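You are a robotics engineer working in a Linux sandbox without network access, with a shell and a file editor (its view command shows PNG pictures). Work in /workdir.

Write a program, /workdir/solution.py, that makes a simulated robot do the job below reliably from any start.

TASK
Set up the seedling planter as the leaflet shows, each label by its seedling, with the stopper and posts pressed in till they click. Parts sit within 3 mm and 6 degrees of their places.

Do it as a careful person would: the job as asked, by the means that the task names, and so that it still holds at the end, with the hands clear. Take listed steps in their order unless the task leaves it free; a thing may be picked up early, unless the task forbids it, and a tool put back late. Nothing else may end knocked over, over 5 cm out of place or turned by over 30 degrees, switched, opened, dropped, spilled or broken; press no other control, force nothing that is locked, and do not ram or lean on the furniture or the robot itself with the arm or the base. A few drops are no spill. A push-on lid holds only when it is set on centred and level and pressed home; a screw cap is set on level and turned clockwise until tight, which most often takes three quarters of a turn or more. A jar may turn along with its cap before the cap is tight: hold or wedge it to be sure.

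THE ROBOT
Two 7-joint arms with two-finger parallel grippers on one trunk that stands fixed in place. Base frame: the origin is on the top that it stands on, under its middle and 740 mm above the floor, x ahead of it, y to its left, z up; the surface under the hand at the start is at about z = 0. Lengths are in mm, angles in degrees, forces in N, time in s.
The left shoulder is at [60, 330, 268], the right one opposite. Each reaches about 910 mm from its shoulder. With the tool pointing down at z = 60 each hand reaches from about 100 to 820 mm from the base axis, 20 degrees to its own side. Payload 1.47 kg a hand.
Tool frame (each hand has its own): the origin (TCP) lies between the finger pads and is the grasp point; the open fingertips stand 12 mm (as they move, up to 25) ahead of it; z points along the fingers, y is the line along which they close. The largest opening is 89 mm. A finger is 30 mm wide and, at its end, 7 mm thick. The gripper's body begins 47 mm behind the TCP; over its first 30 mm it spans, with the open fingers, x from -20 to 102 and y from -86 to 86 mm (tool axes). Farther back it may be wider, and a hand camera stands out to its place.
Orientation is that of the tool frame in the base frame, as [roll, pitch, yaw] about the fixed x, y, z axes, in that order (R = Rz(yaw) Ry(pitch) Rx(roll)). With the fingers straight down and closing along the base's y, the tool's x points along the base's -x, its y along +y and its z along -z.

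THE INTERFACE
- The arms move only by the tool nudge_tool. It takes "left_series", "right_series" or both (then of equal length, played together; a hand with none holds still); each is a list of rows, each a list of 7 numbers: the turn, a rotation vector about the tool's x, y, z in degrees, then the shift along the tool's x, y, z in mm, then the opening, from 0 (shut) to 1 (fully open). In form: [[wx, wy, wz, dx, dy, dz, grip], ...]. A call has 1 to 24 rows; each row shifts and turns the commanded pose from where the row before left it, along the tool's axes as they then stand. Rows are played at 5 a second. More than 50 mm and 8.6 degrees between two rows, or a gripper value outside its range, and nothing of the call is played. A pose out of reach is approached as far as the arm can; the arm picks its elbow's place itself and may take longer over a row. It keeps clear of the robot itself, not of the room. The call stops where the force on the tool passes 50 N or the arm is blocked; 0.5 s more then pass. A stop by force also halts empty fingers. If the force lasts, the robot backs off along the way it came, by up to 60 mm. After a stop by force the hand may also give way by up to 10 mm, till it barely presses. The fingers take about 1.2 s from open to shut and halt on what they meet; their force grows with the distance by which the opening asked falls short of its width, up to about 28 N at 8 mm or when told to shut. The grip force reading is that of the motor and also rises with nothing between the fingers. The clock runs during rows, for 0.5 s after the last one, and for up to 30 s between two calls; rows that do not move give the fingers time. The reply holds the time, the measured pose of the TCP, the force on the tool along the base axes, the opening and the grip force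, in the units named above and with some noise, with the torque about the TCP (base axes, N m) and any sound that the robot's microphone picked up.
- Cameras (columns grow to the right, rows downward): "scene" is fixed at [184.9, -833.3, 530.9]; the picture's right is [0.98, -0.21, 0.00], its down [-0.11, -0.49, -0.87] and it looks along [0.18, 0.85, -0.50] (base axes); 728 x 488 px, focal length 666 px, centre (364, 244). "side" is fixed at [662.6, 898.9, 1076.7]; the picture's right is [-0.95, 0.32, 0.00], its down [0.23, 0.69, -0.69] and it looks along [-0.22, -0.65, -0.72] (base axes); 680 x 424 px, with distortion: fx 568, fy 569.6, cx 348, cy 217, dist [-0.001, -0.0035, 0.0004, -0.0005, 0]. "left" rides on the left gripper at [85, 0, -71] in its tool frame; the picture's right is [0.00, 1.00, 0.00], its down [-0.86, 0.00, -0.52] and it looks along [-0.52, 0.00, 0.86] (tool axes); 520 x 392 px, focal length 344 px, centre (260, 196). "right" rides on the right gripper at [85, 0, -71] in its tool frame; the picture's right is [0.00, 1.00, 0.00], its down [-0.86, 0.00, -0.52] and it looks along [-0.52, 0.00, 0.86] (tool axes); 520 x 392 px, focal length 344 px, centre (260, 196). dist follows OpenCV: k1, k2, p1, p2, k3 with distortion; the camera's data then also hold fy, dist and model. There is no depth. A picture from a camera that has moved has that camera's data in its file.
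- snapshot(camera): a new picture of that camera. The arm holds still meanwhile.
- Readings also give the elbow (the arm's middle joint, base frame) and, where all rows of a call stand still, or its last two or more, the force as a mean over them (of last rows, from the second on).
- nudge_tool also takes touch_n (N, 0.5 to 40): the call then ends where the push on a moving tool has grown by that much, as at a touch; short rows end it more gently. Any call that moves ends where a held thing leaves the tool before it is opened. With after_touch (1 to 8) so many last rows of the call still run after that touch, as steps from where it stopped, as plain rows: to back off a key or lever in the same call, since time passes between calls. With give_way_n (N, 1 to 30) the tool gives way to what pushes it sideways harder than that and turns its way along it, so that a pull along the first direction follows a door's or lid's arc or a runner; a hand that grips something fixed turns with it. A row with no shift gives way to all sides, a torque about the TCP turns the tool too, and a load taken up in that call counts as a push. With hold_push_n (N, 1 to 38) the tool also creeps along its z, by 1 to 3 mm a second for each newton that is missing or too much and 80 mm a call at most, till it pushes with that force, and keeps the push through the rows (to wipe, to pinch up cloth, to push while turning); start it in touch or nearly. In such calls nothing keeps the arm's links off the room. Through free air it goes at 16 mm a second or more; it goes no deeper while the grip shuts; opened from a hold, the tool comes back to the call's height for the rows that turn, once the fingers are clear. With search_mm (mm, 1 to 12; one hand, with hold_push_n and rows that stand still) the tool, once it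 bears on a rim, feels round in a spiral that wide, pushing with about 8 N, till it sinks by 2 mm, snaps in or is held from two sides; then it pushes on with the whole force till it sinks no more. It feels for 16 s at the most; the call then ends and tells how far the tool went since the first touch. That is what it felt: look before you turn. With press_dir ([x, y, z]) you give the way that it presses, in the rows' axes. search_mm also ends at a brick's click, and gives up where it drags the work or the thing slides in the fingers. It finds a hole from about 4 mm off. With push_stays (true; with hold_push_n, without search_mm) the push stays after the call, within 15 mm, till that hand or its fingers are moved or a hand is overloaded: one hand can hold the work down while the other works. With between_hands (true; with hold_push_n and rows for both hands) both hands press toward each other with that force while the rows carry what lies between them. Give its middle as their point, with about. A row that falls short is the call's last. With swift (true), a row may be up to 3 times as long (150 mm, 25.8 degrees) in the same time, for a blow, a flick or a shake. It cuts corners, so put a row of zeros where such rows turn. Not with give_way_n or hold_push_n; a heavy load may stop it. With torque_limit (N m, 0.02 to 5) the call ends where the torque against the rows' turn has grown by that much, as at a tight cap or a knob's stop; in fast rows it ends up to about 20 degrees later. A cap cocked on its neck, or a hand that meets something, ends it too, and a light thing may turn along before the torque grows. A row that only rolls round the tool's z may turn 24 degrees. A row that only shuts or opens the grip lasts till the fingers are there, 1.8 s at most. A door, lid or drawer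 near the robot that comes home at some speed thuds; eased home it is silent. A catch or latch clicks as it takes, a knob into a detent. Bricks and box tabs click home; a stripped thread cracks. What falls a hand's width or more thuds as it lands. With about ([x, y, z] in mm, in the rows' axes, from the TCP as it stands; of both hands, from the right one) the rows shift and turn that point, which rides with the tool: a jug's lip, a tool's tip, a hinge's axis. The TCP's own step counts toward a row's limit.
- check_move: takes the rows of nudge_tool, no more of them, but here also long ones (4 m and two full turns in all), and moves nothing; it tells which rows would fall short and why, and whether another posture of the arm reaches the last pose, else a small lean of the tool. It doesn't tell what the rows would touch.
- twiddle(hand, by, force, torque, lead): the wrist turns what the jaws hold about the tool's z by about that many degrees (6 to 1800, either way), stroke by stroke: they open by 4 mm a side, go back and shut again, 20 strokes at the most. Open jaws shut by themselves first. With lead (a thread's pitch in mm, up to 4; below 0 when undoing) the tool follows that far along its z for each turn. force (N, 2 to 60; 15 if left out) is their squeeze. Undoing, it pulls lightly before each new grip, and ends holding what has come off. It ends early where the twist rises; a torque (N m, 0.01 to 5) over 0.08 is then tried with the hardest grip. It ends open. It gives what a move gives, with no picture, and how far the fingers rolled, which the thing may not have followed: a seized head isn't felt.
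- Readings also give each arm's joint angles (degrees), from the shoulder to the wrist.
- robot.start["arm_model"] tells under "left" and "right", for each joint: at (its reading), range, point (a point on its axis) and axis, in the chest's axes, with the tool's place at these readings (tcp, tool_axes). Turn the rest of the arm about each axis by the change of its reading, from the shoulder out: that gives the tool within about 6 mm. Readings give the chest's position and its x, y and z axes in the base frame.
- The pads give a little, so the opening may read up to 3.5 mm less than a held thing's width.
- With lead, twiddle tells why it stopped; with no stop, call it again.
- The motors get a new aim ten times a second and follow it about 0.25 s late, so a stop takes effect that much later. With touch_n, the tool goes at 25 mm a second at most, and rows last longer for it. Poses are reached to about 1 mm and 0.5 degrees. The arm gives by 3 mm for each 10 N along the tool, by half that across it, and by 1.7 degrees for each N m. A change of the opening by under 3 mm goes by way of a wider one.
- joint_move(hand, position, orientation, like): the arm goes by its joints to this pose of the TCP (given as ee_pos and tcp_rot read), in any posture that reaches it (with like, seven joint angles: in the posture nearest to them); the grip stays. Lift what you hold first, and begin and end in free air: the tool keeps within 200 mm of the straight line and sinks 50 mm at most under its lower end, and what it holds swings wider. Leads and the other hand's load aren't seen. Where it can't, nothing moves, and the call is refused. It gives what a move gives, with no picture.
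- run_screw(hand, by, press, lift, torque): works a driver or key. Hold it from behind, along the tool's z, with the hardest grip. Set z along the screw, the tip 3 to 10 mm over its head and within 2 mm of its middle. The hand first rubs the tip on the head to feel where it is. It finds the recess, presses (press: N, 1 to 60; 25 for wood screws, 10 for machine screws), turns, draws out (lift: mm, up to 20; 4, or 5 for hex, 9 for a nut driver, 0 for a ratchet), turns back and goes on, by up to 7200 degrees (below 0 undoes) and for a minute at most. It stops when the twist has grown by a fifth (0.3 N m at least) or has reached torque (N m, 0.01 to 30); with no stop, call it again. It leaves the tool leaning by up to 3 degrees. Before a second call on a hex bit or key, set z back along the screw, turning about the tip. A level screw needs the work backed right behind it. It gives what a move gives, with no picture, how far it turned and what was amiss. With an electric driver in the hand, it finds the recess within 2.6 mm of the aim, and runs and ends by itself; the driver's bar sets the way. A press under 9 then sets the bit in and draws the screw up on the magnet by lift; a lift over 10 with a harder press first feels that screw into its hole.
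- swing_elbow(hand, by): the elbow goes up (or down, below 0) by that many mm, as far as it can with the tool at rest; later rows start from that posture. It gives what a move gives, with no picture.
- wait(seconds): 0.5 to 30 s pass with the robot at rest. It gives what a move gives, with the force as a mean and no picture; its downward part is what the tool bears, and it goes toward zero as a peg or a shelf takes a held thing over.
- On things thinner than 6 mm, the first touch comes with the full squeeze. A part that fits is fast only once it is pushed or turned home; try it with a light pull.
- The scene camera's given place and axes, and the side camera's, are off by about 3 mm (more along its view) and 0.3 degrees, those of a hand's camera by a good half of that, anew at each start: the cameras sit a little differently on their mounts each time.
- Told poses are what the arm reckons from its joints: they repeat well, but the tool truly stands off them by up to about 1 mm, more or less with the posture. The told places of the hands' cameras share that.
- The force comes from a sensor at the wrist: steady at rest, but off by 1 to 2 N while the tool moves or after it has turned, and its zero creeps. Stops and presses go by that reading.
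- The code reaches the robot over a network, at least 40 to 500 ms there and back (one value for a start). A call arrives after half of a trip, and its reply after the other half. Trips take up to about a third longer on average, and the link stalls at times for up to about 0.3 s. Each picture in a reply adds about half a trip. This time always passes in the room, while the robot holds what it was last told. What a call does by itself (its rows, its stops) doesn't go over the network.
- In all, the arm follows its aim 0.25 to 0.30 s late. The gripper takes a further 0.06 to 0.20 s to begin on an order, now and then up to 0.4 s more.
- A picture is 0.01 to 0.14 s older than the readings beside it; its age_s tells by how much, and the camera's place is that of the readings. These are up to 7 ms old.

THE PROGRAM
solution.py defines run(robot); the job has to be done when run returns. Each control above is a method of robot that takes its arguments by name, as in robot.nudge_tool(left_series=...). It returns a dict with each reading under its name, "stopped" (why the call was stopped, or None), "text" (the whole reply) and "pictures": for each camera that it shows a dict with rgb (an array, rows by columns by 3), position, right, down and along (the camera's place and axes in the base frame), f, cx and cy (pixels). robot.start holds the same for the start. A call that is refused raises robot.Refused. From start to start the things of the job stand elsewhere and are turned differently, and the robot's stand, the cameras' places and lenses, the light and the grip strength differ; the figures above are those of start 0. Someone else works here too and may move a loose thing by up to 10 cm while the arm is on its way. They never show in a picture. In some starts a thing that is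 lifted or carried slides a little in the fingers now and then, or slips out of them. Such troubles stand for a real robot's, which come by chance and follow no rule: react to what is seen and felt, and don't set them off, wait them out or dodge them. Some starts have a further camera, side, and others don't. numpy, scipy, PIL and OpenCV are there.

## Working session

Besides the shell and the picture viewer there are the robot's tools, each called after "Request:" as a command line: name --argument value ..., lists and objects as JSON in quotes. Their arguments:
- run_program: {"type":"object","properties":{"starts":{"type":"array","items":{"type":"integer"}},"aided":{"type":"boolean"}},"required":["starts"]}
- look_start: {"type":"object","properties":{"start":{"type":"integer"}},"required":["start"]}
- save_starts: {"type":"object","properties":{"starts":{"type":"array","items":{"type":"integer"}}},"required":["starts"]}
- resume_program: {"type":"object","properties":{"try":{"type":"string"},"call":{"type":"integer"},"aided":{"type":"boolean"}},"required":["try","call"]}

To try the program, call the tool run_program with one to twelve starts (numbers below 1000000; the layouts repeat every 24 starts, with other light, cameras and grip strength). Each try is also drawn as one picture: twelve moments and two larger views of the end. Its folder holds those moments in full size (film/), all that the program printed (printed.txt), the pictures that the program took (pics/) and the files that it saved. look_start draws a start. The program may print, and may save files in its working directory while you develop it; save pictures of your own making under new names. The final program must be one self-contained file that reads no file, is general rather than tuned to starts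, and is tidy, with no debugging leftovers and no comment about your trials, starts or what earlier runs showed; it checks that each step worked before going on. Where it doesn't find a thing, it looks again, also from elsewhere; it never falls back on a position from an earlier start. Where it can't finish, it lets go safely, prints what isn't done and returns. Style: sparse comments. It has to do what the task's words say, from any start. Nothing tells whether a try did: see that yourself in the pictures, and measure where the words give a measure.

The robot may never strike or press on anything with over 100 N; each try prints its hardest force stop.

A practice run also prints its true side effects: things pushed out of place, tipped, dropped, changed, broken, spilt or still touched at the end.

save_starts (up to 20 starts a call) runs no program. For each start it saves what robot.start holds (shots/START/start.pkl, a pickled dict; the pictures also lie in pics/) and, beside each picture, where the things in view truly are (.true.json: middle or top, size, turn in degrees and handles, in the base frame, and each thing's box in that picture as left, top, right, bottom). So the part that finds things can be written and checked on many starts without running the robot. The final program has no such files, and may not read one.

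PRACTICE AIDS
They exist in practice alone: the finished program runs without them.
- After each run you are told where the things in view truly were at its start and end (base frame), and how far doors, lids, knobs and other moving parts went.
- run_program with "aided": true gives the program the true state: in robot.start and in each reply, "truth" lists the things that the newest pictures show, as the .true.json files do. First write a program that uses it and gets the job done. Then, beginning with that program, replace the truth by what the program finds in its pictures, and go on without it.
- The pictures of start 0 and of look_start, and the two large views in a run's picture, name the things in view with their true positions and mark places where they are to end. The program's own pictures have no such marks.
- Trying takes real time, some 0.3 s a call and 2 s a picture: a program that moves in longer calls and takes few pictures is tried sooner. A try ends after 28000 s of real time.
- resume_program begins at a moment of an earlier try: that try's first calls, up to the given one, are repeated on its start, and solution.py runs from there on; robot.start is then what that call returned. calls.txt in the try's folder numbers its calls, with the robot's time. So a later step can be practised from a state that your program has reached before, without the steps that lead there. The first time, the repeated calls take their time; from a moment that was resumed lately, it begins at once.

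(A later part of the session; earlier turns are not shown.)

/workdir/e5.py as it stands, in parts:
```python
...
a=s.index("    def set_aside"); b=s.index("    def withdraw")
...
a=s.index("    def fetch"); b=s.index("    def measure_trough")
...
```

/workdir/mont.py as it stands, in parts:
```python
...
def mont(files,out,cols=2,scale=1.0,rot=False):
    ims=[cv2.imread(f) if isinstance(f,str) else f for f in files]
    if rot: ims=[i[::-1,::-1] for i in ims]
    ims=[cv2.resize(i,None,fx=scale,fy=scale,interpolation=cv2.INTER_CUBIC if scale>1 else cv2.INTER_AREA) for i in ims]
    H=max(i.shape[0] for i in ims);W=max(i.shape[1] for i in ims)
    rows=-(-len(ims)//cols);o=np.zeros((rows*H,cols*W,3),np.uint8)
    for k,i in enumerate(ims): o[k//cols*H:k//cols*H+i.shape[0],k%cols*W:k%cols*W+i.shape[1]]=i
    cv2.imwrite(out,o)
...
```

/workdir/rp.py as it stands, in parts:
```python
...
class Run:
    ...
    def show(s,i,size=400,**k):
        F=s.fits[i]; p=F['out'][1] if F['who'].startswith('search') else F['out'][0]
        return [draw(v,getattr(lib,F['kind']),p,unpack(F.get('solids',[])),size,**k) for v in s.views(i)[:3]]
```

```bash
cd /workdir && sed -n '/SEARCH 229 radish/,/in place/p' runs/018_start124/printed.txt | grep -v ' wait ' | sed 's/T\[[^]]*\]//' | grep 'FIT\|SEARCH\|LOWER\|touch\|push\|PLAN' | cut -c1-200; cat > t_a.py <<'E'
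from rp import *
r=Run('018_start124'); ims=r.show(229,300,pad=25)
for i in range(248,262):
    F=r.fits[i]
    if F['kind']=='LABEL' and 'views' in F: ims+=r.show(i,300,pad=40)[:1]; print(i,F['who'])
ims=ims[:12]+Run('018_start120').show(207,300,pad=20)
mont(ims,'v/a.png',5)
E
./py t_a.py | tr '\n' ' '
```

```text
SEARCH 229 radish label [110, 111, 112] 1.34 [352. 115.  81.] 95 89 ([341.0, 114.0, 82.0], -85.0, 90)
PLAN 247 LABEL left c12 g11 w40 r8 t1 right c7 g1 w4 r13 t0
FIT 248 measure LABEL [113] 1.0 [-0.3  0.1  0. ] [0.  0.  1.6] 0.83 10
  # 1126.0 nudge l 6x[-0.   0.  -0.   0.3  0.  30. ] g50 {'touch_n': 5} -> [348.8, 115.7, 140.6] [179.2, 0.7, 6.1] F[-0.1, 0.5, -0.1]  o49.9/0.1  
FIT 249 measure LABEL [114] 1.0 [-0.2 -0.1  0.1] [-0.   0.  -1.8] 1.0 8
  # 1129.0 nudge l 4x[ 0.  -0.   1.8 -0.   0.  16.9] g50 {'touch_n': 5} -> [349.4, 115.3, 123.9] [179.2, 0.6, 4.4] F[0.2, -0.1, 0.0]  o49.9/0.0  
  # 1132.3 nudge l 11x[ 0.  -0.   0.   0.3 -0.  21. ] g50 {'touch_n': 3} -> [348.9, 114.7, 103.3] [179.2, 0.6, 4.5] F[-0.1, 0.0, 0.0]  o49.9/0.0  ["stopped in row 11 (left hand): the force on the tool
FIT 250 fitted LABEL [115] 0.6 [-0.3 -0.1 -0. ] [0.1 0.1 0. ] 0.41 13
FIT 251 fitted LABEL [115] 2 [-1.6  0.3  1.8] [-0.   0.1 -0.1] 0.56 18
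FIT 252 fitted LABEL [116] 0.6 [-0.  -0.2 -0. ] [ 0.1 -0.   0. ] 0.47 15
FIT 253 fitted LABEL [116] 2 [ 0.2 -0.2 -0.3] [ 0.1  0.  -0. ] 0.5 16
FIT 254 hand_over LABEL [117] 2 [0.6 0.7 1.6] [-0.2  0.5  0. ] 0.89 25
  # 1155.4 nudge r 9x[-0.  -0.2  0.4  0.2 -2.8 40.2] g20 {'touch_n': 5} -> [450.3, -50.8, 394.4] [-140.0, 0.6, -0.1] F[0.2, -0.2, -0.3]  o20.0/0.1  
FIT 255 hand_over LABEL [118] 1 [ 0.4  0.5 -0.4] [ 0.2 -0.1 -0.1] 0.76 13
  # 1159.4 nudge r 9x[ 0.2  0.1  0.   0.3 -0.  40.8] g20 {'touch_n': 5} -> [449.5, -23.8, 363.7] [-140.0, 0.6, 0.0] F[-0.3, 0.4, 0.3]  o20.0/0.1  
FIT 256 fitted LABEL [119] 0.6 [-0.2 -0.  -0.1] [-0.   0.   0.2] 0.75 12
FIT 257 fitted LABEL [119] 2 [-2.   0.1  2.8] [ 0.1 -0.1  0.1] 0.81 13
FIT 258 measure DECK [119] 2 [ 0.7 -1.9  0.2] [-0.   0.  -0.2] 0.96 25
LOWER LABEL right [0 0] [325.2 118.3  68.5] tool [324.9 118.6 112.4]
  # 1189.7 nudge r 8x[ 0.  -0.  -0.  -0.   0.1 20. ] g0 {'touch_n': 4} -> [325.1, 119.5, 112.0] [-179.8, 0.0, 89.2] F[-0.3, 0.4, 0.7]  o4.1/25.7  ["stopped in row 8 (right hand): the force on the tool
FIT 259 measure DECK [120] 2 [ 0.1 -0.4  0.2] [-0.  0.  0.] 0.93 38
FIT 260 check LABEL [120] 0.8 [-0.2  0.3 -1.8] [ 0.3 -0.2 -0.6] 0.95 18
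248 measure 249 measure 250 fitted 251 fitted 252 fitted 253 fitted 254 hand_over 255 hand_over 256 fitted 257 fitted 260 check 
```

View /workdir/v/a.png

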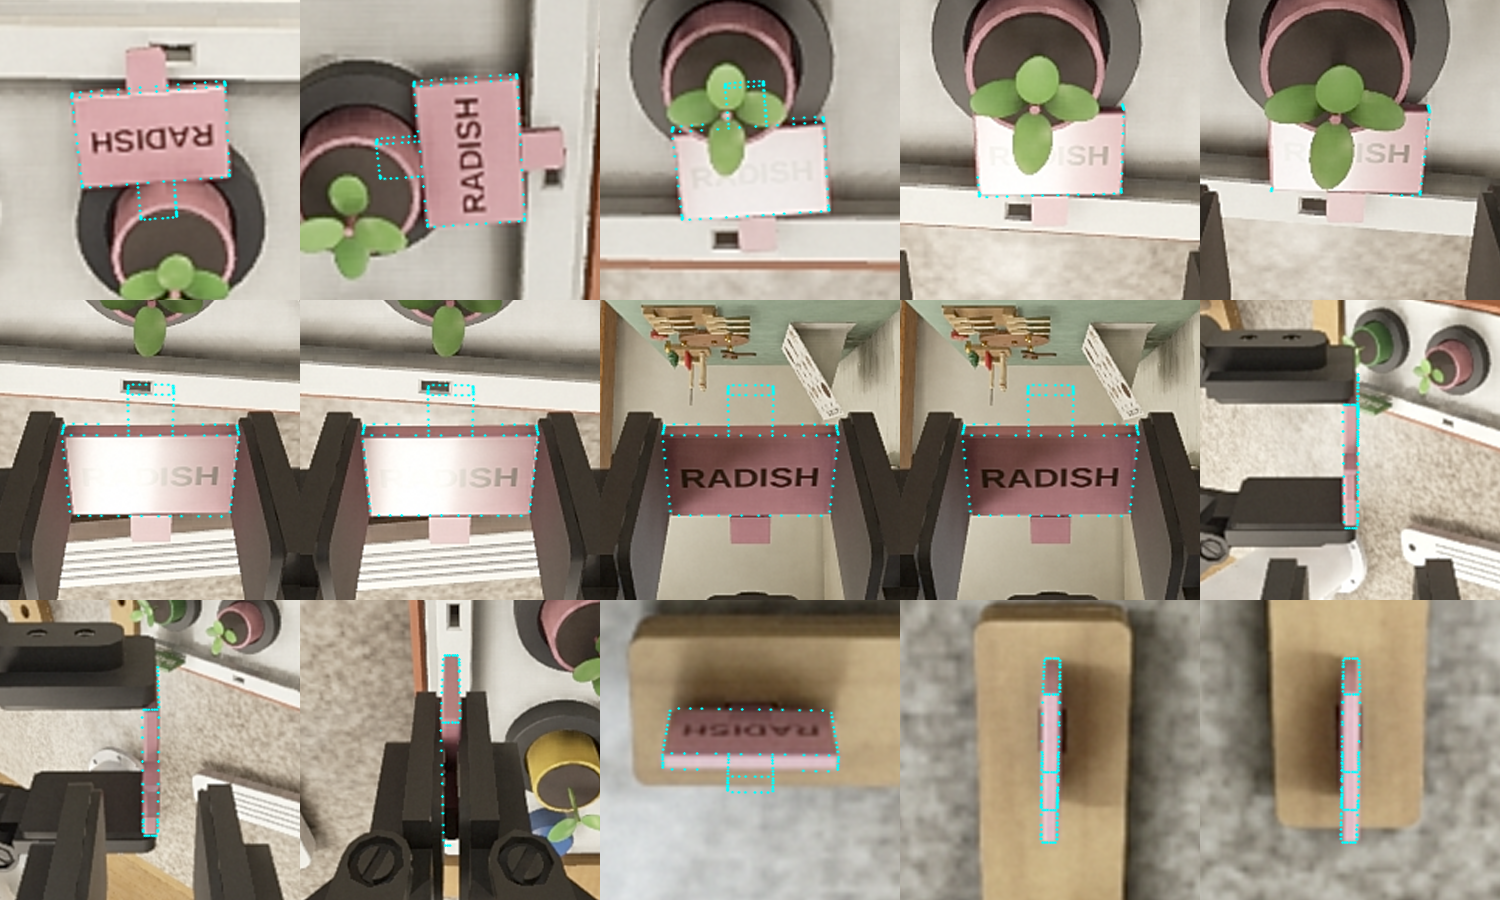

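```bash
cd /workdir && grep -B3 -A8 'DROP light bar' runs/018_start123/printed.txt | sed 's/T\[[^]]*\]//' | cut -c1-220; tail -n 6 runs/018_start123/printed.txt | cut -c1-200; echo; sed -n '/SEARCH 172 basil/,/SEARCH 213/p' runs/018_start122/printed.txt | grep -v ' wait \|joint\|PIC' | sed 's/T\[[^]]*\]//' | cut -c1-190; cat > t_a.py <<'E'
from rp import *
r=Run('018_start122'); ims=r.show(172,300,pad=35)+r.show(194,300,pad=35)+r.show(254,300,pad=35)+Run('018_start124').show(312,300,pad=55)
ims+=[cv2.resize(cv2.imread(f),(300,200)) for f in sorted(glob.glob('runs/018_start123/film/*'))[-3:]]
mont(ims,'v/a.png',6)
E
./py t_a.py
```

```text
  # 1394.7 joint l [247.7 274.  462.8]  -> [248.3, 274.1, 463.5] [-179.2, 14.4, 1.3] F[-0.6, 0.3, -1.6]  o44.1/27.6 [ 11. -34.   1. 106.   3. 122.  15.] 
  # 1396.7 joint l [324.6 307.  484.6]  -> [324.7, 307.2, 484.7] [177.8, 27.0, 83.6] F[0.4, 0.4, -1.3]  o44.1/27.6 [-17. -30.  -2. 105.  26. 113.  74.] 
  # 1398.9 nudge l 8x[ -3.5  -2.7 -10.6   8.    9.9 -10.6] g52  -> [335.3, 318.5, 491.2] [179.9, 30.0, 95.3] F[0.4, 0.2, 0.2]  o52.5/0.1  ['heard: thud']
DROP light bar end [325. 307. 484.]
  # 1399.9 wait l []  -> [335.3, 318.5, 491.2] [179.9, 30.0, 95.3] F[0.3, 0.0, 0.3]  o52.5/0.1  
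  # 1401.0 nudge l 1x[0. 0. 0. 0. 0. 0.] g64  -> [335.3, 318.5, 491.2] [179.9, 30.0, 95.3] F[0.3, 0.3, 0.4]  o63.3/0.0  
Setting the light bar: the light bar slipped out.
  # 1402.4 nudge l 4x[  0.  -0.  -0. -15.   0. -26.] g64  -> [335.1, 319.0, 520.6] [179.8, 30.0, 95.3] F[0.3, 0.4, 0.7]  o63.3/0.0  
  # 1403.8 nudge l 1x[0. 0. 0. 0. 0. 0.] g89  -> [335.1, 319.0, 520.5] [179.8, 30.0, 95.3] F[0.4, 0.1, 0.2]  o88.9/0.1  
  # 1406.6 nudge r 1x[0. 0. 0. 0. 0. 0.] g89  -> [70.2, -719.8, 440.1] [-180.0, -0.1, -87.9] F[0.1, 0.5, -0.5]  o88.9/0.0  
Setting the light bar: the left arm finds no way to [ 70. 720. 440.].
  # 1407.7 nudge l 1x[0. 0. 0. 0. 0. 0.] g89  -> [335.1, 319.0, 520.5] [179.8, 30.0, 95.3] F[0.3, 0.0, 0.3]  o88.9/0.0  
The light bar is in place.
  # 1432.3 nudge l 1x[0. 0. 0. 0. 0. 0.] g89  -> [335.2, 319.0, 520.5] [179.8, 30.0, 95.3] F[0.3, 0.3, 0.2] T[0.01, 0.06, -0.02] o88.9/0.0  
  # 1434.0 nudge r 1x[0. 0. 0. 0. 0. 0.] g89  -> [70.3, -719.8, 440.1] [-180.0, -0.1, -87.9] F[0.0, 0.3, -0.4] T[-0.03, 0.0, 0.02] o88.9/0.0  
Stopping: the left arm finds no way to [ 70. 720. 440.].
The planter is set up.
                                                                                                                                                                                                        

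SEARCH 172 basil label [90, 91, 92] 1.53 [350. 192.  83.] -73 50 ([350.0, 192.0, 83.0], -73.0, 50)
PLAN 190 LABEL None
RESCUE left c43 g79 w40 r1 t45
  # 1044.9 nudge l 1x[0. 0. 0. 0. 0. 0.] g46  -> [334.9, 168.5, 238.3] [-180.0, -8.0, -120.0] F[0.3, -0.3, -1.5]  o46.1/0.1  
FIT 191 measure LABEL [93] 1.0 [-0.1  0.2 -0.3] [-0.1  0.   0.2] 0.79 22
  # 1051.4 nudge l 1x[ 0.1  0.1 -0.5 -0.4  0.3 -0.2] g46  -> [339.6, 163.6, 167.8] [157.4, 40.0, 173.2] F[0.9, -1.4, -3.3]  o46.1/0.0  
  # 1053.5 nudge l 6x[ 0.   0.   0.  20.1  0.1 22.3] g46 {'touch_n': 5} -> [338.0, 172.3, 139.5] [157.4, 40.0, 173.1] F[0.3, -0.2, 0.6]  o46.1/0.1  
FIT 192 measure LABEL [94] 1.0 [-0.2 -0.  -0.5] [ 0.   0.1 -2.1] 0.86 18
  # 1056.6 nudge l 1x[ 1.3 -0.5  1.5  6.7  0.4  6.8] g46  -> [336.7, 175.3, 129.7] [157.5, 40.0, 171.1] F[0.1, 0.1, 0.5]  o46.1/0.1  
  # 1059.2 nudge l 1x[-0.1  0.1  0.1  1.   0.1  1.8] g46  -> [338.2, 175.9, 128.8] [157.5, 40.0, 171.1] F[0.0, -0.2, 0.2]  o46.1/0.0  
  # 1061.9 nudge l 1x[-0.1  0.1  0.1  1.8  0.   1.1] g46  -> [337.3, 177.0, 126.1] [157.3, 39.7, 171.2] F[0.2, 0.4, -0.1]  o46.1/0.1  
  # 1064.3 nudge l 1x[-0.  -0.1  0.   1.5 -0.2  1.4] g46  -> [337.5, 177.0, 124.9] [157.3, 39.7, 171.2] F[0.0, -0.1, 0.3]  o46.1/0.0  
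  # 1066.7 nudge l 1x[ 0.  -0.1  0.   1.6  0.   1.3] g46  -> [335.8, 177.6, 122.9] [157.3, 39.7, 171.2] F[-0.3, 0.0, 0.2]  o46.1/0.1  
  # 1069.2 nudge l 1x[ 0.  -0.1  0.  -0.7 -0.   0.6] g46 {'touch_n': 5} -> [337.1, 178.2, 122.9] [157.4, 39.7, 171.3] F[0.6, -0.2, -0.4]  o46.1/0.1  
  # 1072.3 nudge l 11x[-0.  -0.  -0.  14.2 -0.1 15.5] g46 {'touch_n': 3} -> [337.0, 182.6, 106.3] [157.4, 39.7, 171.3] F[0.0, 0.0, 0.9]  o46.1/0.0  ["stopped in row 11 (left hand): the force
  # 1074.3 nudge l 1x[0. 0. 0. 0. 0. 0.] g0  -> [337.0, 182.6, 106.3] [157.4, 39.7, 171.3] F[-0.4, 0.2, 0.3]  o0.0/17.4  ['stopped in row 1 (left hand): the held thing left the tool; the com
  # 1076.4 nudge l 1x[0. 0. 0. 0. 0. 0.] g52  -> [337.0, 182.7, 106.7] [157.4, 39.8, 171.4] F[-0.4, 0.5, 1.8]  o52.0/0.1  
Setting the basil label: the basil label is not between the fingers.
  # 1078.2 nudge l 4x[ -0.    0.    0.  -19.2   8.9 -21.3] g52  -> [336.1, 182.4, 135.4] [157.4, 39.7, 171.3] F[-0.3, 0.0, -0.4]  o51.5/0.1  
  # 1079.9 nudge l 4x[ -0.    0.    0.  -19.2   8.9 -21.3] g52  -> [336.7, 182.4, 166.3] [157.4, 39.7, 171.3] F[-0.3, -0.1, 0.0]  o51.5/0.1  
  # 1081.6 nudge l 1x[0. 0. 0. 0. 0. 0.] g89  -> [336.8, 182.5, 166.3] [157.4, 39.8, 171.3] F[-0.2, 0.0, -0.1]  o88.8/0.0  
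SEARCH 193 basil label [95, 96, 97] 1.41 [353. 174.  78.] -100 68 ([353.0, 175.0, 78.0], -99.0, 67)
  # 1100.1 nudge l 1x[0. 0. 0. 0. 0. 0.] g89  -> [421.1, 243.6, 342.9] [179.9, -8.0, 30.0] F[-2.1, 0.6, 4.1]  o88.8/0.1  
SEARCH 194 basil label [98, 99, 100] 1.36 [353. 174.  78.] -99 66 ([353.0, 175.0, 78.0], -99.0, 67)
PLAN 212 LABEL None
RESCUE None
  # 1122.7 nudge l 1x[0. 0. 0. 0. 0. 0.] g0  -> [337.9, 198.2, 233.9] [179.9, -8.0, 120.1] F[-1.0, 0.6, 2.7]  o0.0/20.8  
  # 1129.1 nudge l 17x[-0.1 -0.  -0.   0.4  0.2 67.3] g0 {'touch_n': 3} -> [354.1, 174.3, 112.6] [-179.9, -0.1, 60.1] F[0.0, 0.4, 0.0]  o0.0/20.8  ["stopped in row 15 (left hand): the force 
  # 1131.4 nudge l 7x[  0.    0.    0.    0.1  -0.1 -61. ] g0  -> [353.1, 174.7, 172.7] [179.9, -0.1, 60.1] F[0.3, 0.2, 0.3]  o0.0/21.1  
Setting the basil label: the basil label was drawn out of a tight spot.
  # 1133.8 nudge l 1x[0. 0. 0. 0. 0. 0.] g89  -> [353.2, 174.7, 172.4] [179.9, -0.1, 60.1] F[0.1, 0.3, 0.5]  o88.8/0.2  
SEARCH 213 basil label [101, 102, 103] 1.41 [354. 175.  77.] -101 81 ([354.0, 175.0, 77.0], -101.0, 81)
```

View /workdir/v/a.png

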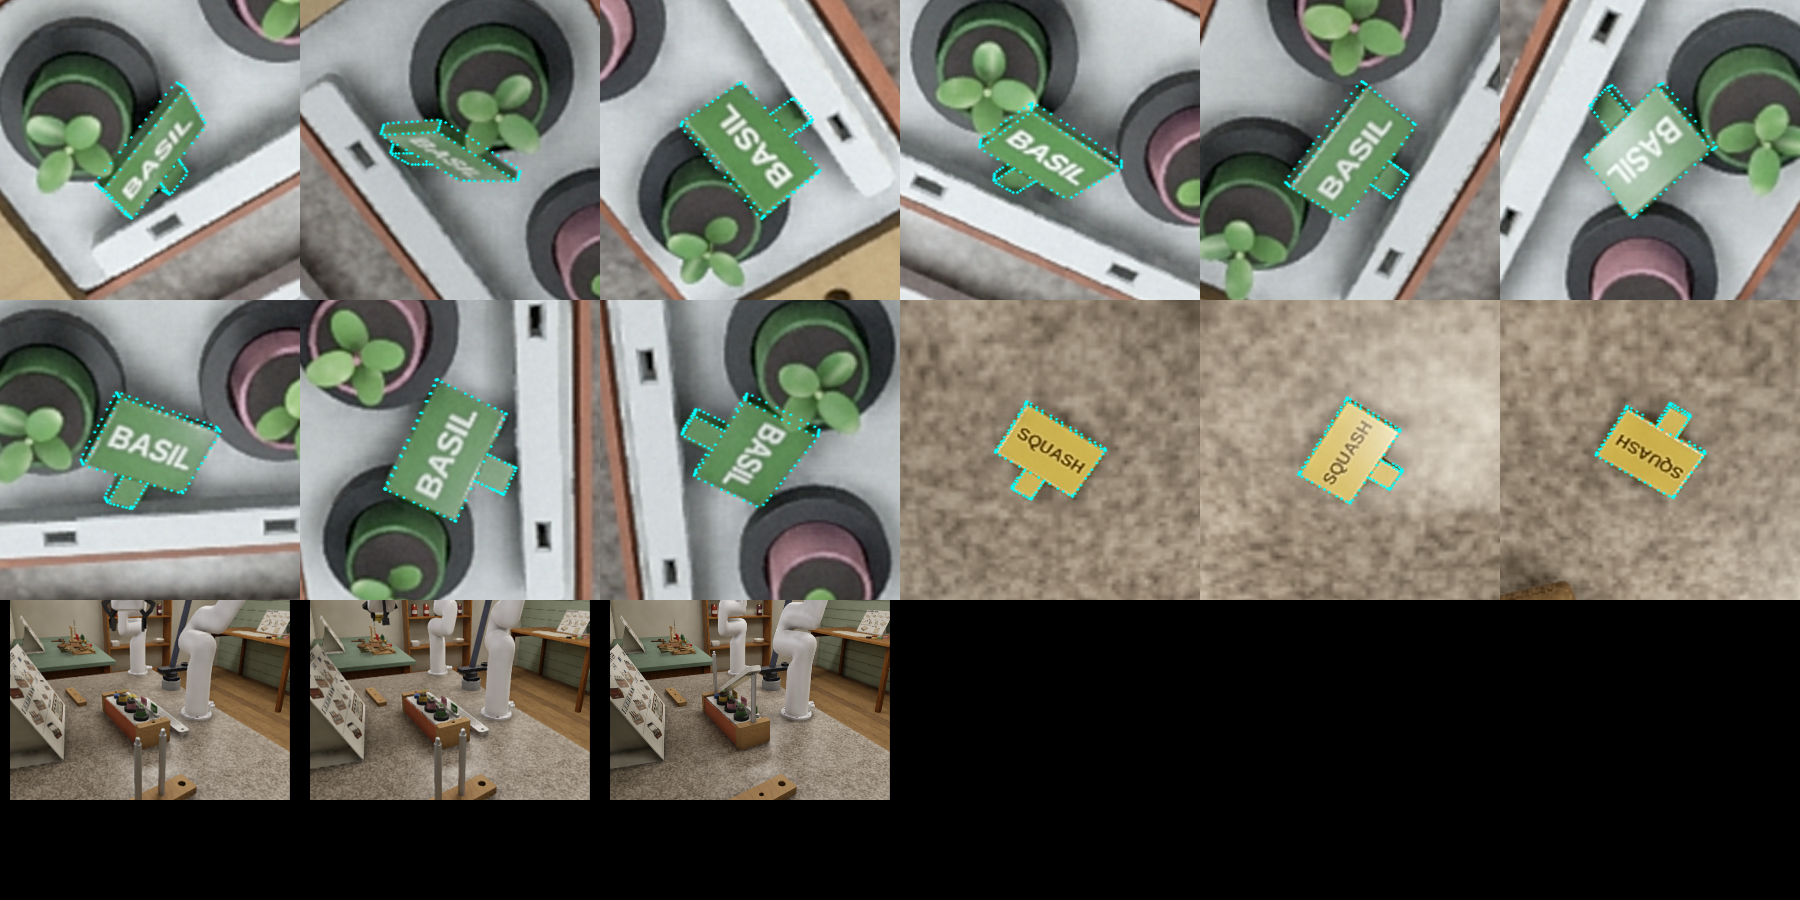

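```bash
cd /workdir && wc -l src/*.py && cat src/00_geometry.py src/10_kinematics.py src/20_motion.py
```

```text
  171 src/00_geometry.py
  114 src/10_kinematics.py
  207 src/20_motion.py
  208 src/30_parts.py
  179 src/40_seeing.py
  139 src/50_finding.py
  125 src/55_fallen.py
  162 src/60_planning.py
  212 src/70_scene.py
  270 src/80_job.py
 1787 total
"""Sets up the seedling planter: deck, stopper, net cups, seedlings, labels, posts, light bar."""
import collections
import contextlib
import itertools
import re
import warnings

import cv2
import numpy as np
from scipy.ndimage import gaussian_filter
from scipy.optimize import least_squares
from scipy.spatial.transform import Rotation

UP = np.array([0.0, 0.0, 1.0])


class Trouble(Exception):
    """A step did not work."""


class NoWay(Trouble):
    """An arm cannot get to a pose."""


class Lost(Trouble):
    """A thing has to be looked for."""

    def __init__(self, thing, why="is not where it was"):
        super().__init__(f"the {thing.name} {why}")
        self.thing = thing


class Hopeless(Exception):
    """The job cannot be finished."""


# ---------------------------------------------------------------- poses (4 x 4, mm and degrees)

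def shift(x=0.0, y=0.0, z=0.0):
    pose = np.eye(4)
    pose[:3, 3] = x, y, z
    return pose


def turn(x=0.0, y=0.0, z=0.0):
    pose = np.eye(4)
    pose[:3, :3] = cv2.Rodrigues(np.radians([x, y, z]))[0]
    return pose


def nudged(changes):
    """Poses from rows of a shift and a rotation vector."""
    poses = np.zeros(changes.shape[:-1] + (4, 4)) + np.eye(4)
    poses[..., :3, 3] = changes[..., :3]
    poses[..., :3, :3] = Rotation.from_rotvec(changes[..., 3:], degrees=True).as_matrix()
    return poses


def upright(x, y, z, yaw=0.0):
    return shift(x, y, z) @ turn(z=yaw)


def pointing_down(point, yaw, pitch=0.0):
    return shift(*point) @ turn(z=yaw) @ np.diag([1.0, -1, -1, 1]) @ turn(y=pitch)


def inverse(pose):
    return np.linalg.inv(pose)


def apply(pose, points):
    return np.asarray(points, float) @ pose[:3, :3].T + pose[:3, 3]


def place_of(pose):
    return pose[:3, 3].copy()


def yaw_of(pose):
    return np.degrees(np.arctan2(pose[1, 0], pose[0, 0]))


def tilt_of(pose):
    return np.degrees(np.arccos(np.clip(pose[2, 2], -1, 1)))


def turn_of(pose):
    return Rotation.from_matrix(pose[..., :3, :3]).as_rotvec(degrees=True)


def wrap(angle):
    return (angle + 180) % 360 - 180


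def length(vector):
    return np.linalg.norm(vector, axis=-1)


def unit(vector):
    return vector / (length(vector)[..., None] + 1e-9)


def grid(*axes):
    return np.array(list(itertools.product(*axes)), float)


def plane(xs, ys, z):
    return np.stack(np.meshgrid(xs, ys, float(z)), -1)[:, :, 0]


class Solid:
    """A box whose edges along z are rounded; fully rounded, it is a cylinder."""

    def __init__(self, low, high, rounding=0.0, pose=np.eye(4)):
        self.low, self.high = np.array(low, float), np.array(high, float)
        self.rounding, self.pose = rounding, pose

    def at(self, pose):
        return Solid(self.low, self.high, self.rounding, pose @ self.pose)

    def distance(self, points):
        local = (points - self.pose[:3, 3]) @ self.pose[:3, :3]
        out = abs(local - (self.low + self.high) / 2) - (self.high - self.low) / 2
        x, y, z = out[..., 0] + self.rounding, out[..., 1] + self.rounding, out[..., 2]
        flat = np.hypot(np.maximum(x, 0), np.maximum(y, 0)) + np.minimum(np.maximum(x, y), 0) - self.rounding
        return np.hypot(np.maximum(flat, 0), np.maximum(z, 0)) + np.minimum(np.maximum(flat, z), 0)

    def hides(self, points, eye, margin=0.0):
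        return self.met_at(points, eye, margin) < 0.999

    def met_at(self, points, eye, margin=0.0):
        """Where the rays from eye through the points meet it, as multiples of the way to the points."""
        half = (self.high - self.low) / 2 + margin
        start = (eye - self.pose[:3, 3]) @ self.pose[:3, :3] - (self.low + self.high) / 2
        way = (points - eye) @ self.pose[:3, :3] + 1e-9
        enter, leave = (-start / way - half / abs(way)).max(-1), (-start / way + half / abs(way)).min(-1)
        if self.rounding:
            speed = length(way[..., :2]) ** 2
            middle = -way[..., :2] @ start[:2] / speed
            span = np.sqrt(np.maximum(middle ** 2 - (start[:2] @ start[:2] - half[0] ** 2) / speed, 0))
            enter, leave = np.maximum(enter, middle - span), np.minimum(leave, middle + span)
        return np.where(np.maximum(enter, 0) < leave, enter, np.inf)

    def corners(self):
        r = self.rounding
        inner = grid(*zip(self.low + [r, r, 0], self.high - [r, r, 0]))
        angles = np.radians(np.arange(0, 360, 15 if r else 360))
        rim = r * np.c_[np.cos(angles), np.sin(angles), 0 * angles]
        return apply(self.pose, np.unique((inner[:, None] + rim).reshape(-1, 3), axis=0))

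    def points(self, spacing):
        axes = [np.linspace(a, b, int(np.ceil((b - a) / spacing)) + 1) for a, b in zip(self.low, self.high)]
        inner = apply(self.pose, grid(*axes))
        axis = apply(self.pose, grid(*[[c] for c in (self.low + self.high)[:2] / 2], axes[2]))
        return np.vstack([inner[self.distance(inner) < 0.1], axis, self.corners()[::3 if self.rounding else 1]])


def cylinder(radius, low, high, x=0.0, y=0.0):
    return Solid([x - radius, y - radius, low], [x + radius, y + radius, high], radius)


def block(half_x, half_y, low, high, x=0.0, y=0.0):
    return Solid([x - half_x, y - half_y, low], [x + half_x, y + half_y, high])


def clearance(centres, radii, solids, limit=80.0):
    """The least gap between sets of balls (..., n, 3) and the solids."""
    gap = np.full(centres.shape[:-2], limit)
    for solid in solids:
        gap = np.minimum(gap, (solid.distance(centres) - radii).min(-1))
    return gap
# ---------------------------------------------------------------- the robot's shape

FULL_GAP = 88.7
CAMERA_MOUNT = shift(85, 0, -70.6) @ turn(z=90) @ turn(x=-31.14)
STAND = [cylinder(45, 0, 95), Solid([-75, -28, 85], [58, 28, 130]),
         cylinder(18, 0, 1000).at(shift(z=100) @ turn(y=-14))]
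TABLE, WALL = block(3000, 3000, -100, 0), Solid([820, -1000, 0], [1100, 1000, 1000])


def fingertip(gap):
    """How far the fingertips stand ahead of the TCP: the fingers swing on links."""
    return np.sqrt(55 ** 2 - (gap / 2 - 8.9) ** 2) - 30


def finger_solids(gap):
    tip, half = fingertip(gap), gap / 2
    one = [Solid([-15, half, tip - 40], [15, half + 7, tip]),
           Solid([-16.5, half, tip - 42], [16.5, half + 12.5, tip - 9]),
           Solid([-16.5, half, tip - 75], [16.5, half + 19, tip - 38])]
    return one + [solid.at(turn(z=180)) for solid in one]


def hand_balls(gap):
    """Balls (x, y, z, radius) in the tool frame that outline the hand and its camera."""
    tip, half = fingertip(gap), gap / 2
    across = (-15, -7.5, 0, 7.5, 15)
    finger = np.vstack([grid(across, (half, half + 3.5, half + 7), [tip], [0]),
                        grid((-16, 0, 16), [half + 12.5], (tip - 10, tip - 25), [0]),
                        grid((-16, 16), [half], (tip - 12, tip - 25, tip - 38), [0]),
                        grid((-8, 8), [half + 10], [tip - 46], [9]),
                        grid((-6, 6), [half + 23], [tip - 59], [8]),
                        grid((-6, 6), [43 + 0.385 * gap], [-42 - 0.1 * gap - 0.0019 * gap ** 2], [9])])
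    body = np.vstack([grid((-18, 0, 18), (-39, -20, 0, 20, 39), [-61], [14]),
                      grid([0], (-20, 20), (-90, -125), [39]),
                      grid([-44], (-8, 8), (-93, -108), [17]),
                      [[0, 0, -165, 48], [93, 0, -83, 21], [65, 0, -102, 10], [48, 0, -112, 10]]])
    return np.vstack([finger, finger * [1, -1, 1, 1], body])


class Arm:
    """Kinematics of one arm; all methods work on many postures at once."""

    def __init__(self, model, chest):
        self.rest = np.array(model["at"])
        self.low, self.high = np.array(model["range"]).T
        self.points = apply(chest, model["point"])
        axes = np.array(model["axis"]) @ chest[:3, :3].T
        self.axes = axes / length(axes)[:, None]
        self.cross = np.array([np.cross(np.eye(3), axis) for axis in self.axes])
        tool = shift(*model["tcp"])
        tool[:3, :3] = Rotation.from_matrix(np.array(model["tool_axes"]).T).as_matrix()
        self.tool = chest @ tool
        self.shoulder = self.points[0]
        x, y, z = self.shoulder
        self.column = [cylinder(66, 0, 12, x, y), cylinder(50, 0, z, x, y), block(25, 25, 0, 50, x - 75, y)]
        upper, elbow, wrist, flange = self.points[[2, 3, 4, 6]]
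        knee = wrist + self.axes[4] * ((elbow - wrist) @ self.axes[4])
        heel = flange - 97 * self.tool[:3, 2]
        hub = self.shoulder + 70 * self.axes[1] * np.sign(np.cross(UP, wrist - self.shoulder) @ self.axes[1])
        links = [(1, self.shoulder, 85), (1, hub, 70), (2, (self.shoulder + upper) / 2, 65), (2, upper, 60), (3, elbow, 80)]
        links += [(3, knee + (wrist - knee) * s, 55) for s in (0.2, 0.4, 0.6, 0.8)]
        links += [(4, wrist, 68), (5, heel, 50), (5, (heel + flange) / 2, 45)]
        self.ball_link, self.ball_centre, self.ball_radius = (np.array(column) for column in zip(*links))

    def links(self, joints):
        angle = np.radians(np.asarray(joints) - self.rest)[..., None, None]
        spin = np.eye(3) + np.sin(angle) * self.cross + (1 - np.cos(angle)) * (self.cross @ self.cross)
        moves = np.zeros(spin.shape[:-2] + (4, 4))
        moves[..., :3, :3] = spin
        moves[..., :3, 3] = self.points - (spin @ self.points[..., None])[..., 0]
        moves[..., 3, 3] = 1
        for i in range(1, 7):
            moves[..., i, :, :] = moves[..., i - 1, :, :] @ moves[..., i, :, :]
        return moves

    def pose(self, joints):
        return self.links(joints)[..., 6, :, :] @ self.tool

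    def balls(self, joints):
        moves = self.links(joints)[..., self.ball_link, :, :]
        return (moves[..., :3, :3] @ self.ball_centre[..., None])[..., 0] + moves[..., :3, 3]

    def reach(self, poses, joints, free=np.ones(7), rounds=25):
        """Walks from the given postures to the poses; returns the postures and which arrived."""
        joints = np.array(joints, float)
        for _ in range(rounds):
            moves = self.links(joints)
            now = moves[:, 6] @ self.tool
            twist = np.radians(turn_of(poses[:, :3, :3] @ now[:, :3, :3].transpose(0, 2, 1)))
            error = np.c_[(poses[:, :3, 3] - now[:, :3, 3]) / 300, twist]
            if length(error).max() < 1e-3:
                break
            axes = (moves[..., :3, :3] @ self.axes[..., None])[..., 0]
            points = (moves[..., :3, :3] @ self.points[..., None])[..., 0] + moves[..., :3, 3]
            slope = np.concatenate([np.cross(axes, now[:, None, :3, 3] - points) / 300, axes], -1) * free[:, None]
            normal = slope.transpose(0, 2, 1) @ slope + 1e-3 * np.eye(6)
            step = np.degrees(slope @ np.linalg.solve(normal, error[..., None]))[..., 0]
            joints += step / np.maximum(1, abs(step).max(1, keepdims=True) / 20)
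        return joints, length(error) < 3e-3

    def slack(self, joints):
        return np.minimum(joints - self.low, self.high - joints).min(-1)

    def postures(self, poses, swivels):
        """Elbow-up postures with the third joint at the given angles."""
        offset = poses[:, :2, 3] - 150 * poses[:, :2, 2] - self.shoulder[:2]
        bearing = np.degrees(np.arctan2(offset[:, 1], offset[:, 0]))
        yaw = np.degrees(np.arctan2(poses[:, 0, 1], -poses[:, 1, 1]))
        sense = np.sign(self.axes[0, 2])
        seeds = np.tile([0.0, -10, 0, 110, 0, 70, 0], (len(poses), 1))
        seeds[:, 0], seeds[:, 2], seeds[:, 6] = sense * bearing - swivels, swivels, sense * wrap(bearing - yaw)
        joints, arrived = self.reach(poses, seeds, np.array([1.0, 1, 0, 1, 1, 1, 1]))
        joints[:, [0, 4, 6]] = wrap(joints[:, [0, 4, 6]])
        return joints, arrived & (self.slack(joints) > 4)
# ---------------------------------------------------------------- moving

class Body:
    """The robot's calls, with the latest readings and a count of the clicks heard."""

    def __init__(self, robot):
        self.robot, self.reading, self.clicks = robot, robot.start, 0
        self.hands = right, left = Hand(self, "right", -1), Hand(self, "left", 1)
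        left.other, right.other = right, left

    def call(self, control, **arguments):
        self.reading = getattr(self.robot, control)(**arguments)
        self.clicks += bool(re.search(r"heard:.*(snap|click)", self.reading["text"]))
        for hand in self.hands:
            lag = inverse(hand.aim) @ hand.pose
            if length(place_of(lag)) > 1.3 or length(turn_of(lag)) > 0.6:
                hand.aim = hand.pose
        for hand in self.hands:
            if hand.held and hand.opening < hand.width - min(5, hand.width / 2):
                raise Lost(hand.let_go(), "slipped out")
        return self.reading["stopped"]


class Hand:
    """One arm with its gripper and camera; aim and gap are what it was last told."""

    def __init__(self, body, name, side):
        self.body, self.name, self.side = body, name, side
        self.arm = Arm(body.reading["arm_model"][name], shift(*body.reading["chest position"]))
        self.camera = Camera()
        self.aim, self.gap, self.other = self.pose, self.opening, None
        self.held, self.hold, self.width = None, None, 0.0
        self.parking = pointing_down([70, 720 * side, 440], 88 * side)
        self.parked = self.arm.postures(self.parking[None], np.zeros(1))[0][0]
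        self.refused, self.way_back = [], []

    def read(self, name):
        return np.array(self.body.reading[f"{self.name}_{name}"])

    @property
    def pose(self):
        pose = shift(*self.read("ee_pos") - self.camera.table * UP)
        pose[:3, :3] = Rotation.from_euler("xyz", self.read("tcp_rot"), degrees=True).as_matrix()
        return pose

    @property
    def joints(self):
        return self.read("joint angles")

    @property
    def opening(self):
        return float(self.read("opening").clip(0, FULL_GAP))

    @property
    def downward(self):
        return (-self.aim[2, :3]).tolist()

    def look(self):
        self.body.call("wait", seconds=0.5)
        picture = self.body.robot.snapshot(camera=self.name)["pictures"][self.name]
        return View(picture, self.pose, self.camera, self.opening)

    def play(self, steps, **options):
        """Plays steps (turn and shift in the tool's axes); returns why they stopped, if they did."""
        grip = float(np.clip(self.gap / FULL_GAP, 0, 1))
        for first in range(0, len(steps), 24):
            rows = [[*map(float, step), grip] for step in steps[first:first + 24]]
            for row in rows:
                self.aim = self.aim @ shift(*row[3:6]) @ turn(*row[:3])
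            try:
                stopped = self.body.call("nudge_tool", **{self.name + "_series": rows}, **options)
            except self.body.robot.Refused as refusal:
                stopped = str(refusal)
            if stopped:
                self.aim = self.pose
                return stopped
        return None

    def glide(self, target, stride=30.0, **options):
        spin, way = turn_of(inverse(self.aim) @ target), place_of(target) - place_of(self.aim)
        count = int(max(1, np.ceil(length(way) / stride), np.ceil(length(spin) / 6)))
        return self.play([[*(spin / count), *(way / count @ (self.aim @ turn(*(spin * i / count)))[:3, :3])]
                          for i in range(count)], **options)

    def move(self, target, stride=30.0, **options):
        stopped = self.glide(target, stride, **options)
        if stopped:
            raise Trouble(f"the {self.name} hand was stopped: {stopped}")

    def settle(self, target, way=-UP):
        """Creeps up to a pose along a way, working off the arm's dead band; returns the aim that gives the pose."""
        aim = target
        for left in (8, 6, 4, 2, 0):
            self.move(shift(*-left * way) @ aim, 12)
            self.body.call("wait", seconds=0.5)
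            off, twist = place_of(target) - place_of(self.pose), turn_of(inverse(self.pose) @ target)
            off -= way * (off @ way)
            if length(off) < 0.3 and length(twist) < 0.35:
                break
            aim = shift(*0.8 * off) @ aim @ turn(*0.5 * twist)
        return aim

    def set_gap(self, gap):
        self.gap = gap
        self.play([[0] * 6])

    def grasp(self, thing, width):
        self.set_gap(0)
        if abs(self.opening - width) > min(3.5, width / 2):
            self.set_gap(max(self.opening, width) + 12)
            raise Lost(thing, "is not between the fingers")
        thing.rest_on(self)
        self.held, self.hold, self.width = thing, thing.local, width

    def let_go(self, host=None):
        thing, self.held, self.aim = self.held, None, self.pose
        if thing.host is self:
            thing.rest_on(host)
        self.set_gap(self.opening + 11)
        return thing

    def press(self, force, **manner):
        self.play([[0] * 6] * 6, hold_push_n=force, press_dir=self.downward, **manner or {"give_way_n": 3})
        self.aim = self.pose

    def outline(self, joints, gap=None):
        """Centres and radii of the balls of the arm, the hand and, unless a gap is given, its load."""
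        tool = hand_balls(self.opening if gap is None else gap)
        if gap is None and self.held:
            tool = np.vstack([tool, np.pad(apply(self.held.local, self.held.kind.points), ((0, 0), (0, 1)))])
        poses = self.arm.pose(joints)
        centres = tool[:, :3] @ np.swapaxes(poses[..., :3, :3], -1, -2) + poses[..., None, :3, 3]
        return np.concatenate([self.arm.balls(joints), centres], -2), np.r_[self.arm.ball_radius, tool[:, 3]]

    def self_clearance(self, centres, radii, other_outline):
        """The gap to the wall, the stand, the arm's own foot and upper arm, and (with a margin) the other arm."""
        tool = len(self.arm.ball_radius)
        gap = np.minimum(clearance(centres, radii, [WALL, *STAND, *self.other.arm.column]),
                         clearance(centres[..., tool:, :], radii[tool:], self.arm.column))
        own = length(centres[..., tool:, None, :] - centres[..., None, :4, :]) - radii[tool:, None] - radii[:4]
        theirs, their_radii = other_outline
        apart = length(centres[..., None, :] - theirs) - 1.35 * (radii[:, None] + their_radii)
        apart += 30 * (radii[:, None] + their_radii < 20)
        return np.minimum(gap, np.minimum(own.min((-1, -2)) + 15, apart.min((-1, -2))))

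    def room(self, joints, solids):
        """For each posture, the gap to the solids or to the robot itself."""
        centres, radii = self.outline(joints)
        return np.minimum(clearance(centres[..., 3:, :], radii[3:], solids),
                          self.self_clearance(centres, radii, self.other.outline(self.other.joints)) + 10)

    def posture_for(self, pose, solids):
        swivels = np.array([0.0, -30, 30, -60, 60])
        joints, reached = self.arm.postures(np.array([pose] * len(swivels)), swivels)
        good = np.flatnonzero(reached & (self.room(joints, solids) > 15))
        return joints[good[0]] if len(good) else None

    def raised(self, joints, height):
        pose = self.arm.pose(joints)
        if pose[2, 3] > height - 15:
            return []
        pose[2, 3] = height
        lifted, reached = self.arm.reach(pose[None], joints[None])
        return [lifted[0]] if reached[0] and self.arm.slack(lifted[0]) > 1 else []

    def routes(self, goal, solids):
        """Ways through joint space to the goal that keep clear of everything, the lowest first."""
        start = self.joints
        least = self.room(np.array([start, goal]), solids).min()
        wanted = min(25.0, least - 0.2 * abs(least) - 1)
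        middle = (start + goal) / 2
        middle[:6] = middle[0] + middle[2], -12, 0, 100, 0, 90
        for detour, height in itertools.product(([], [middle], self.way_back), (0, 170, 220, 280, 350, 420, 490)):
            stops = [start, *self.raised(start, height), *detour, *self.raised(goal, height), goal]
            legs = [(a, b, abs(b - a)) for a, b in zip(stops, stops[1:])]
            if all(self.room(np.linspace(a, b, int(span.max() / 3) + 2), solids).min() >= wanted for a, b, span in legs):
                yield [stop for a, b, span in legs for stop in np.linspace(a, b, int(span[:6].max() / 65) + 2)[1:]]

    def swing(self, pose, joints):
        with warnings.catch_warnings(record=True):
            angles = Rotation.from_matrix(pose[:3, :3]).as_euler("xyz", degrees=True)
        stopped = self.body.call("joint_move", hand=self.name, position=(place_of(pose) + self.camera.table * UP).tolist(),
                                 orientation=angles.tolist(), like=joints.tolist())
        self.aim = self.pose
        if stopped:
            raise Trouble(f"the {self.name} arm was stopped on its way: {stopped}")

    def travel(self, pose, solids, joints=None):
        """Goes through free air to a pose."""
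        joints = self.posture_for(pose, solids) if joints is None else joints
        if joints is None:
            raise NoWay(f"the {self.name} hand has no room at {place_of(pose).round()}")
        for skipped in (0, 4, 9):
            route = next(itertools.islice(self.routes(joints, solids), skipped, None), None)
            if route is None:
                break
            self.way_back = [*route[::-1], self.joints]
            with contextlib.suppress(self.body.robot.Refused):
                for stop in route[:-1]:
                    self.swing(self.arm.pose(stop), stop)
                return self.swing(pose, joints)
        self.refused.append(joints)
        raise NoWay(f"the {self.name} arm finds no way to {place_of(pose).round()}")

    def park(self, solids):
        if abs(self.joints - self.parked).max() > 15:
            self.travel(self.parking, solids, self.parked)
```

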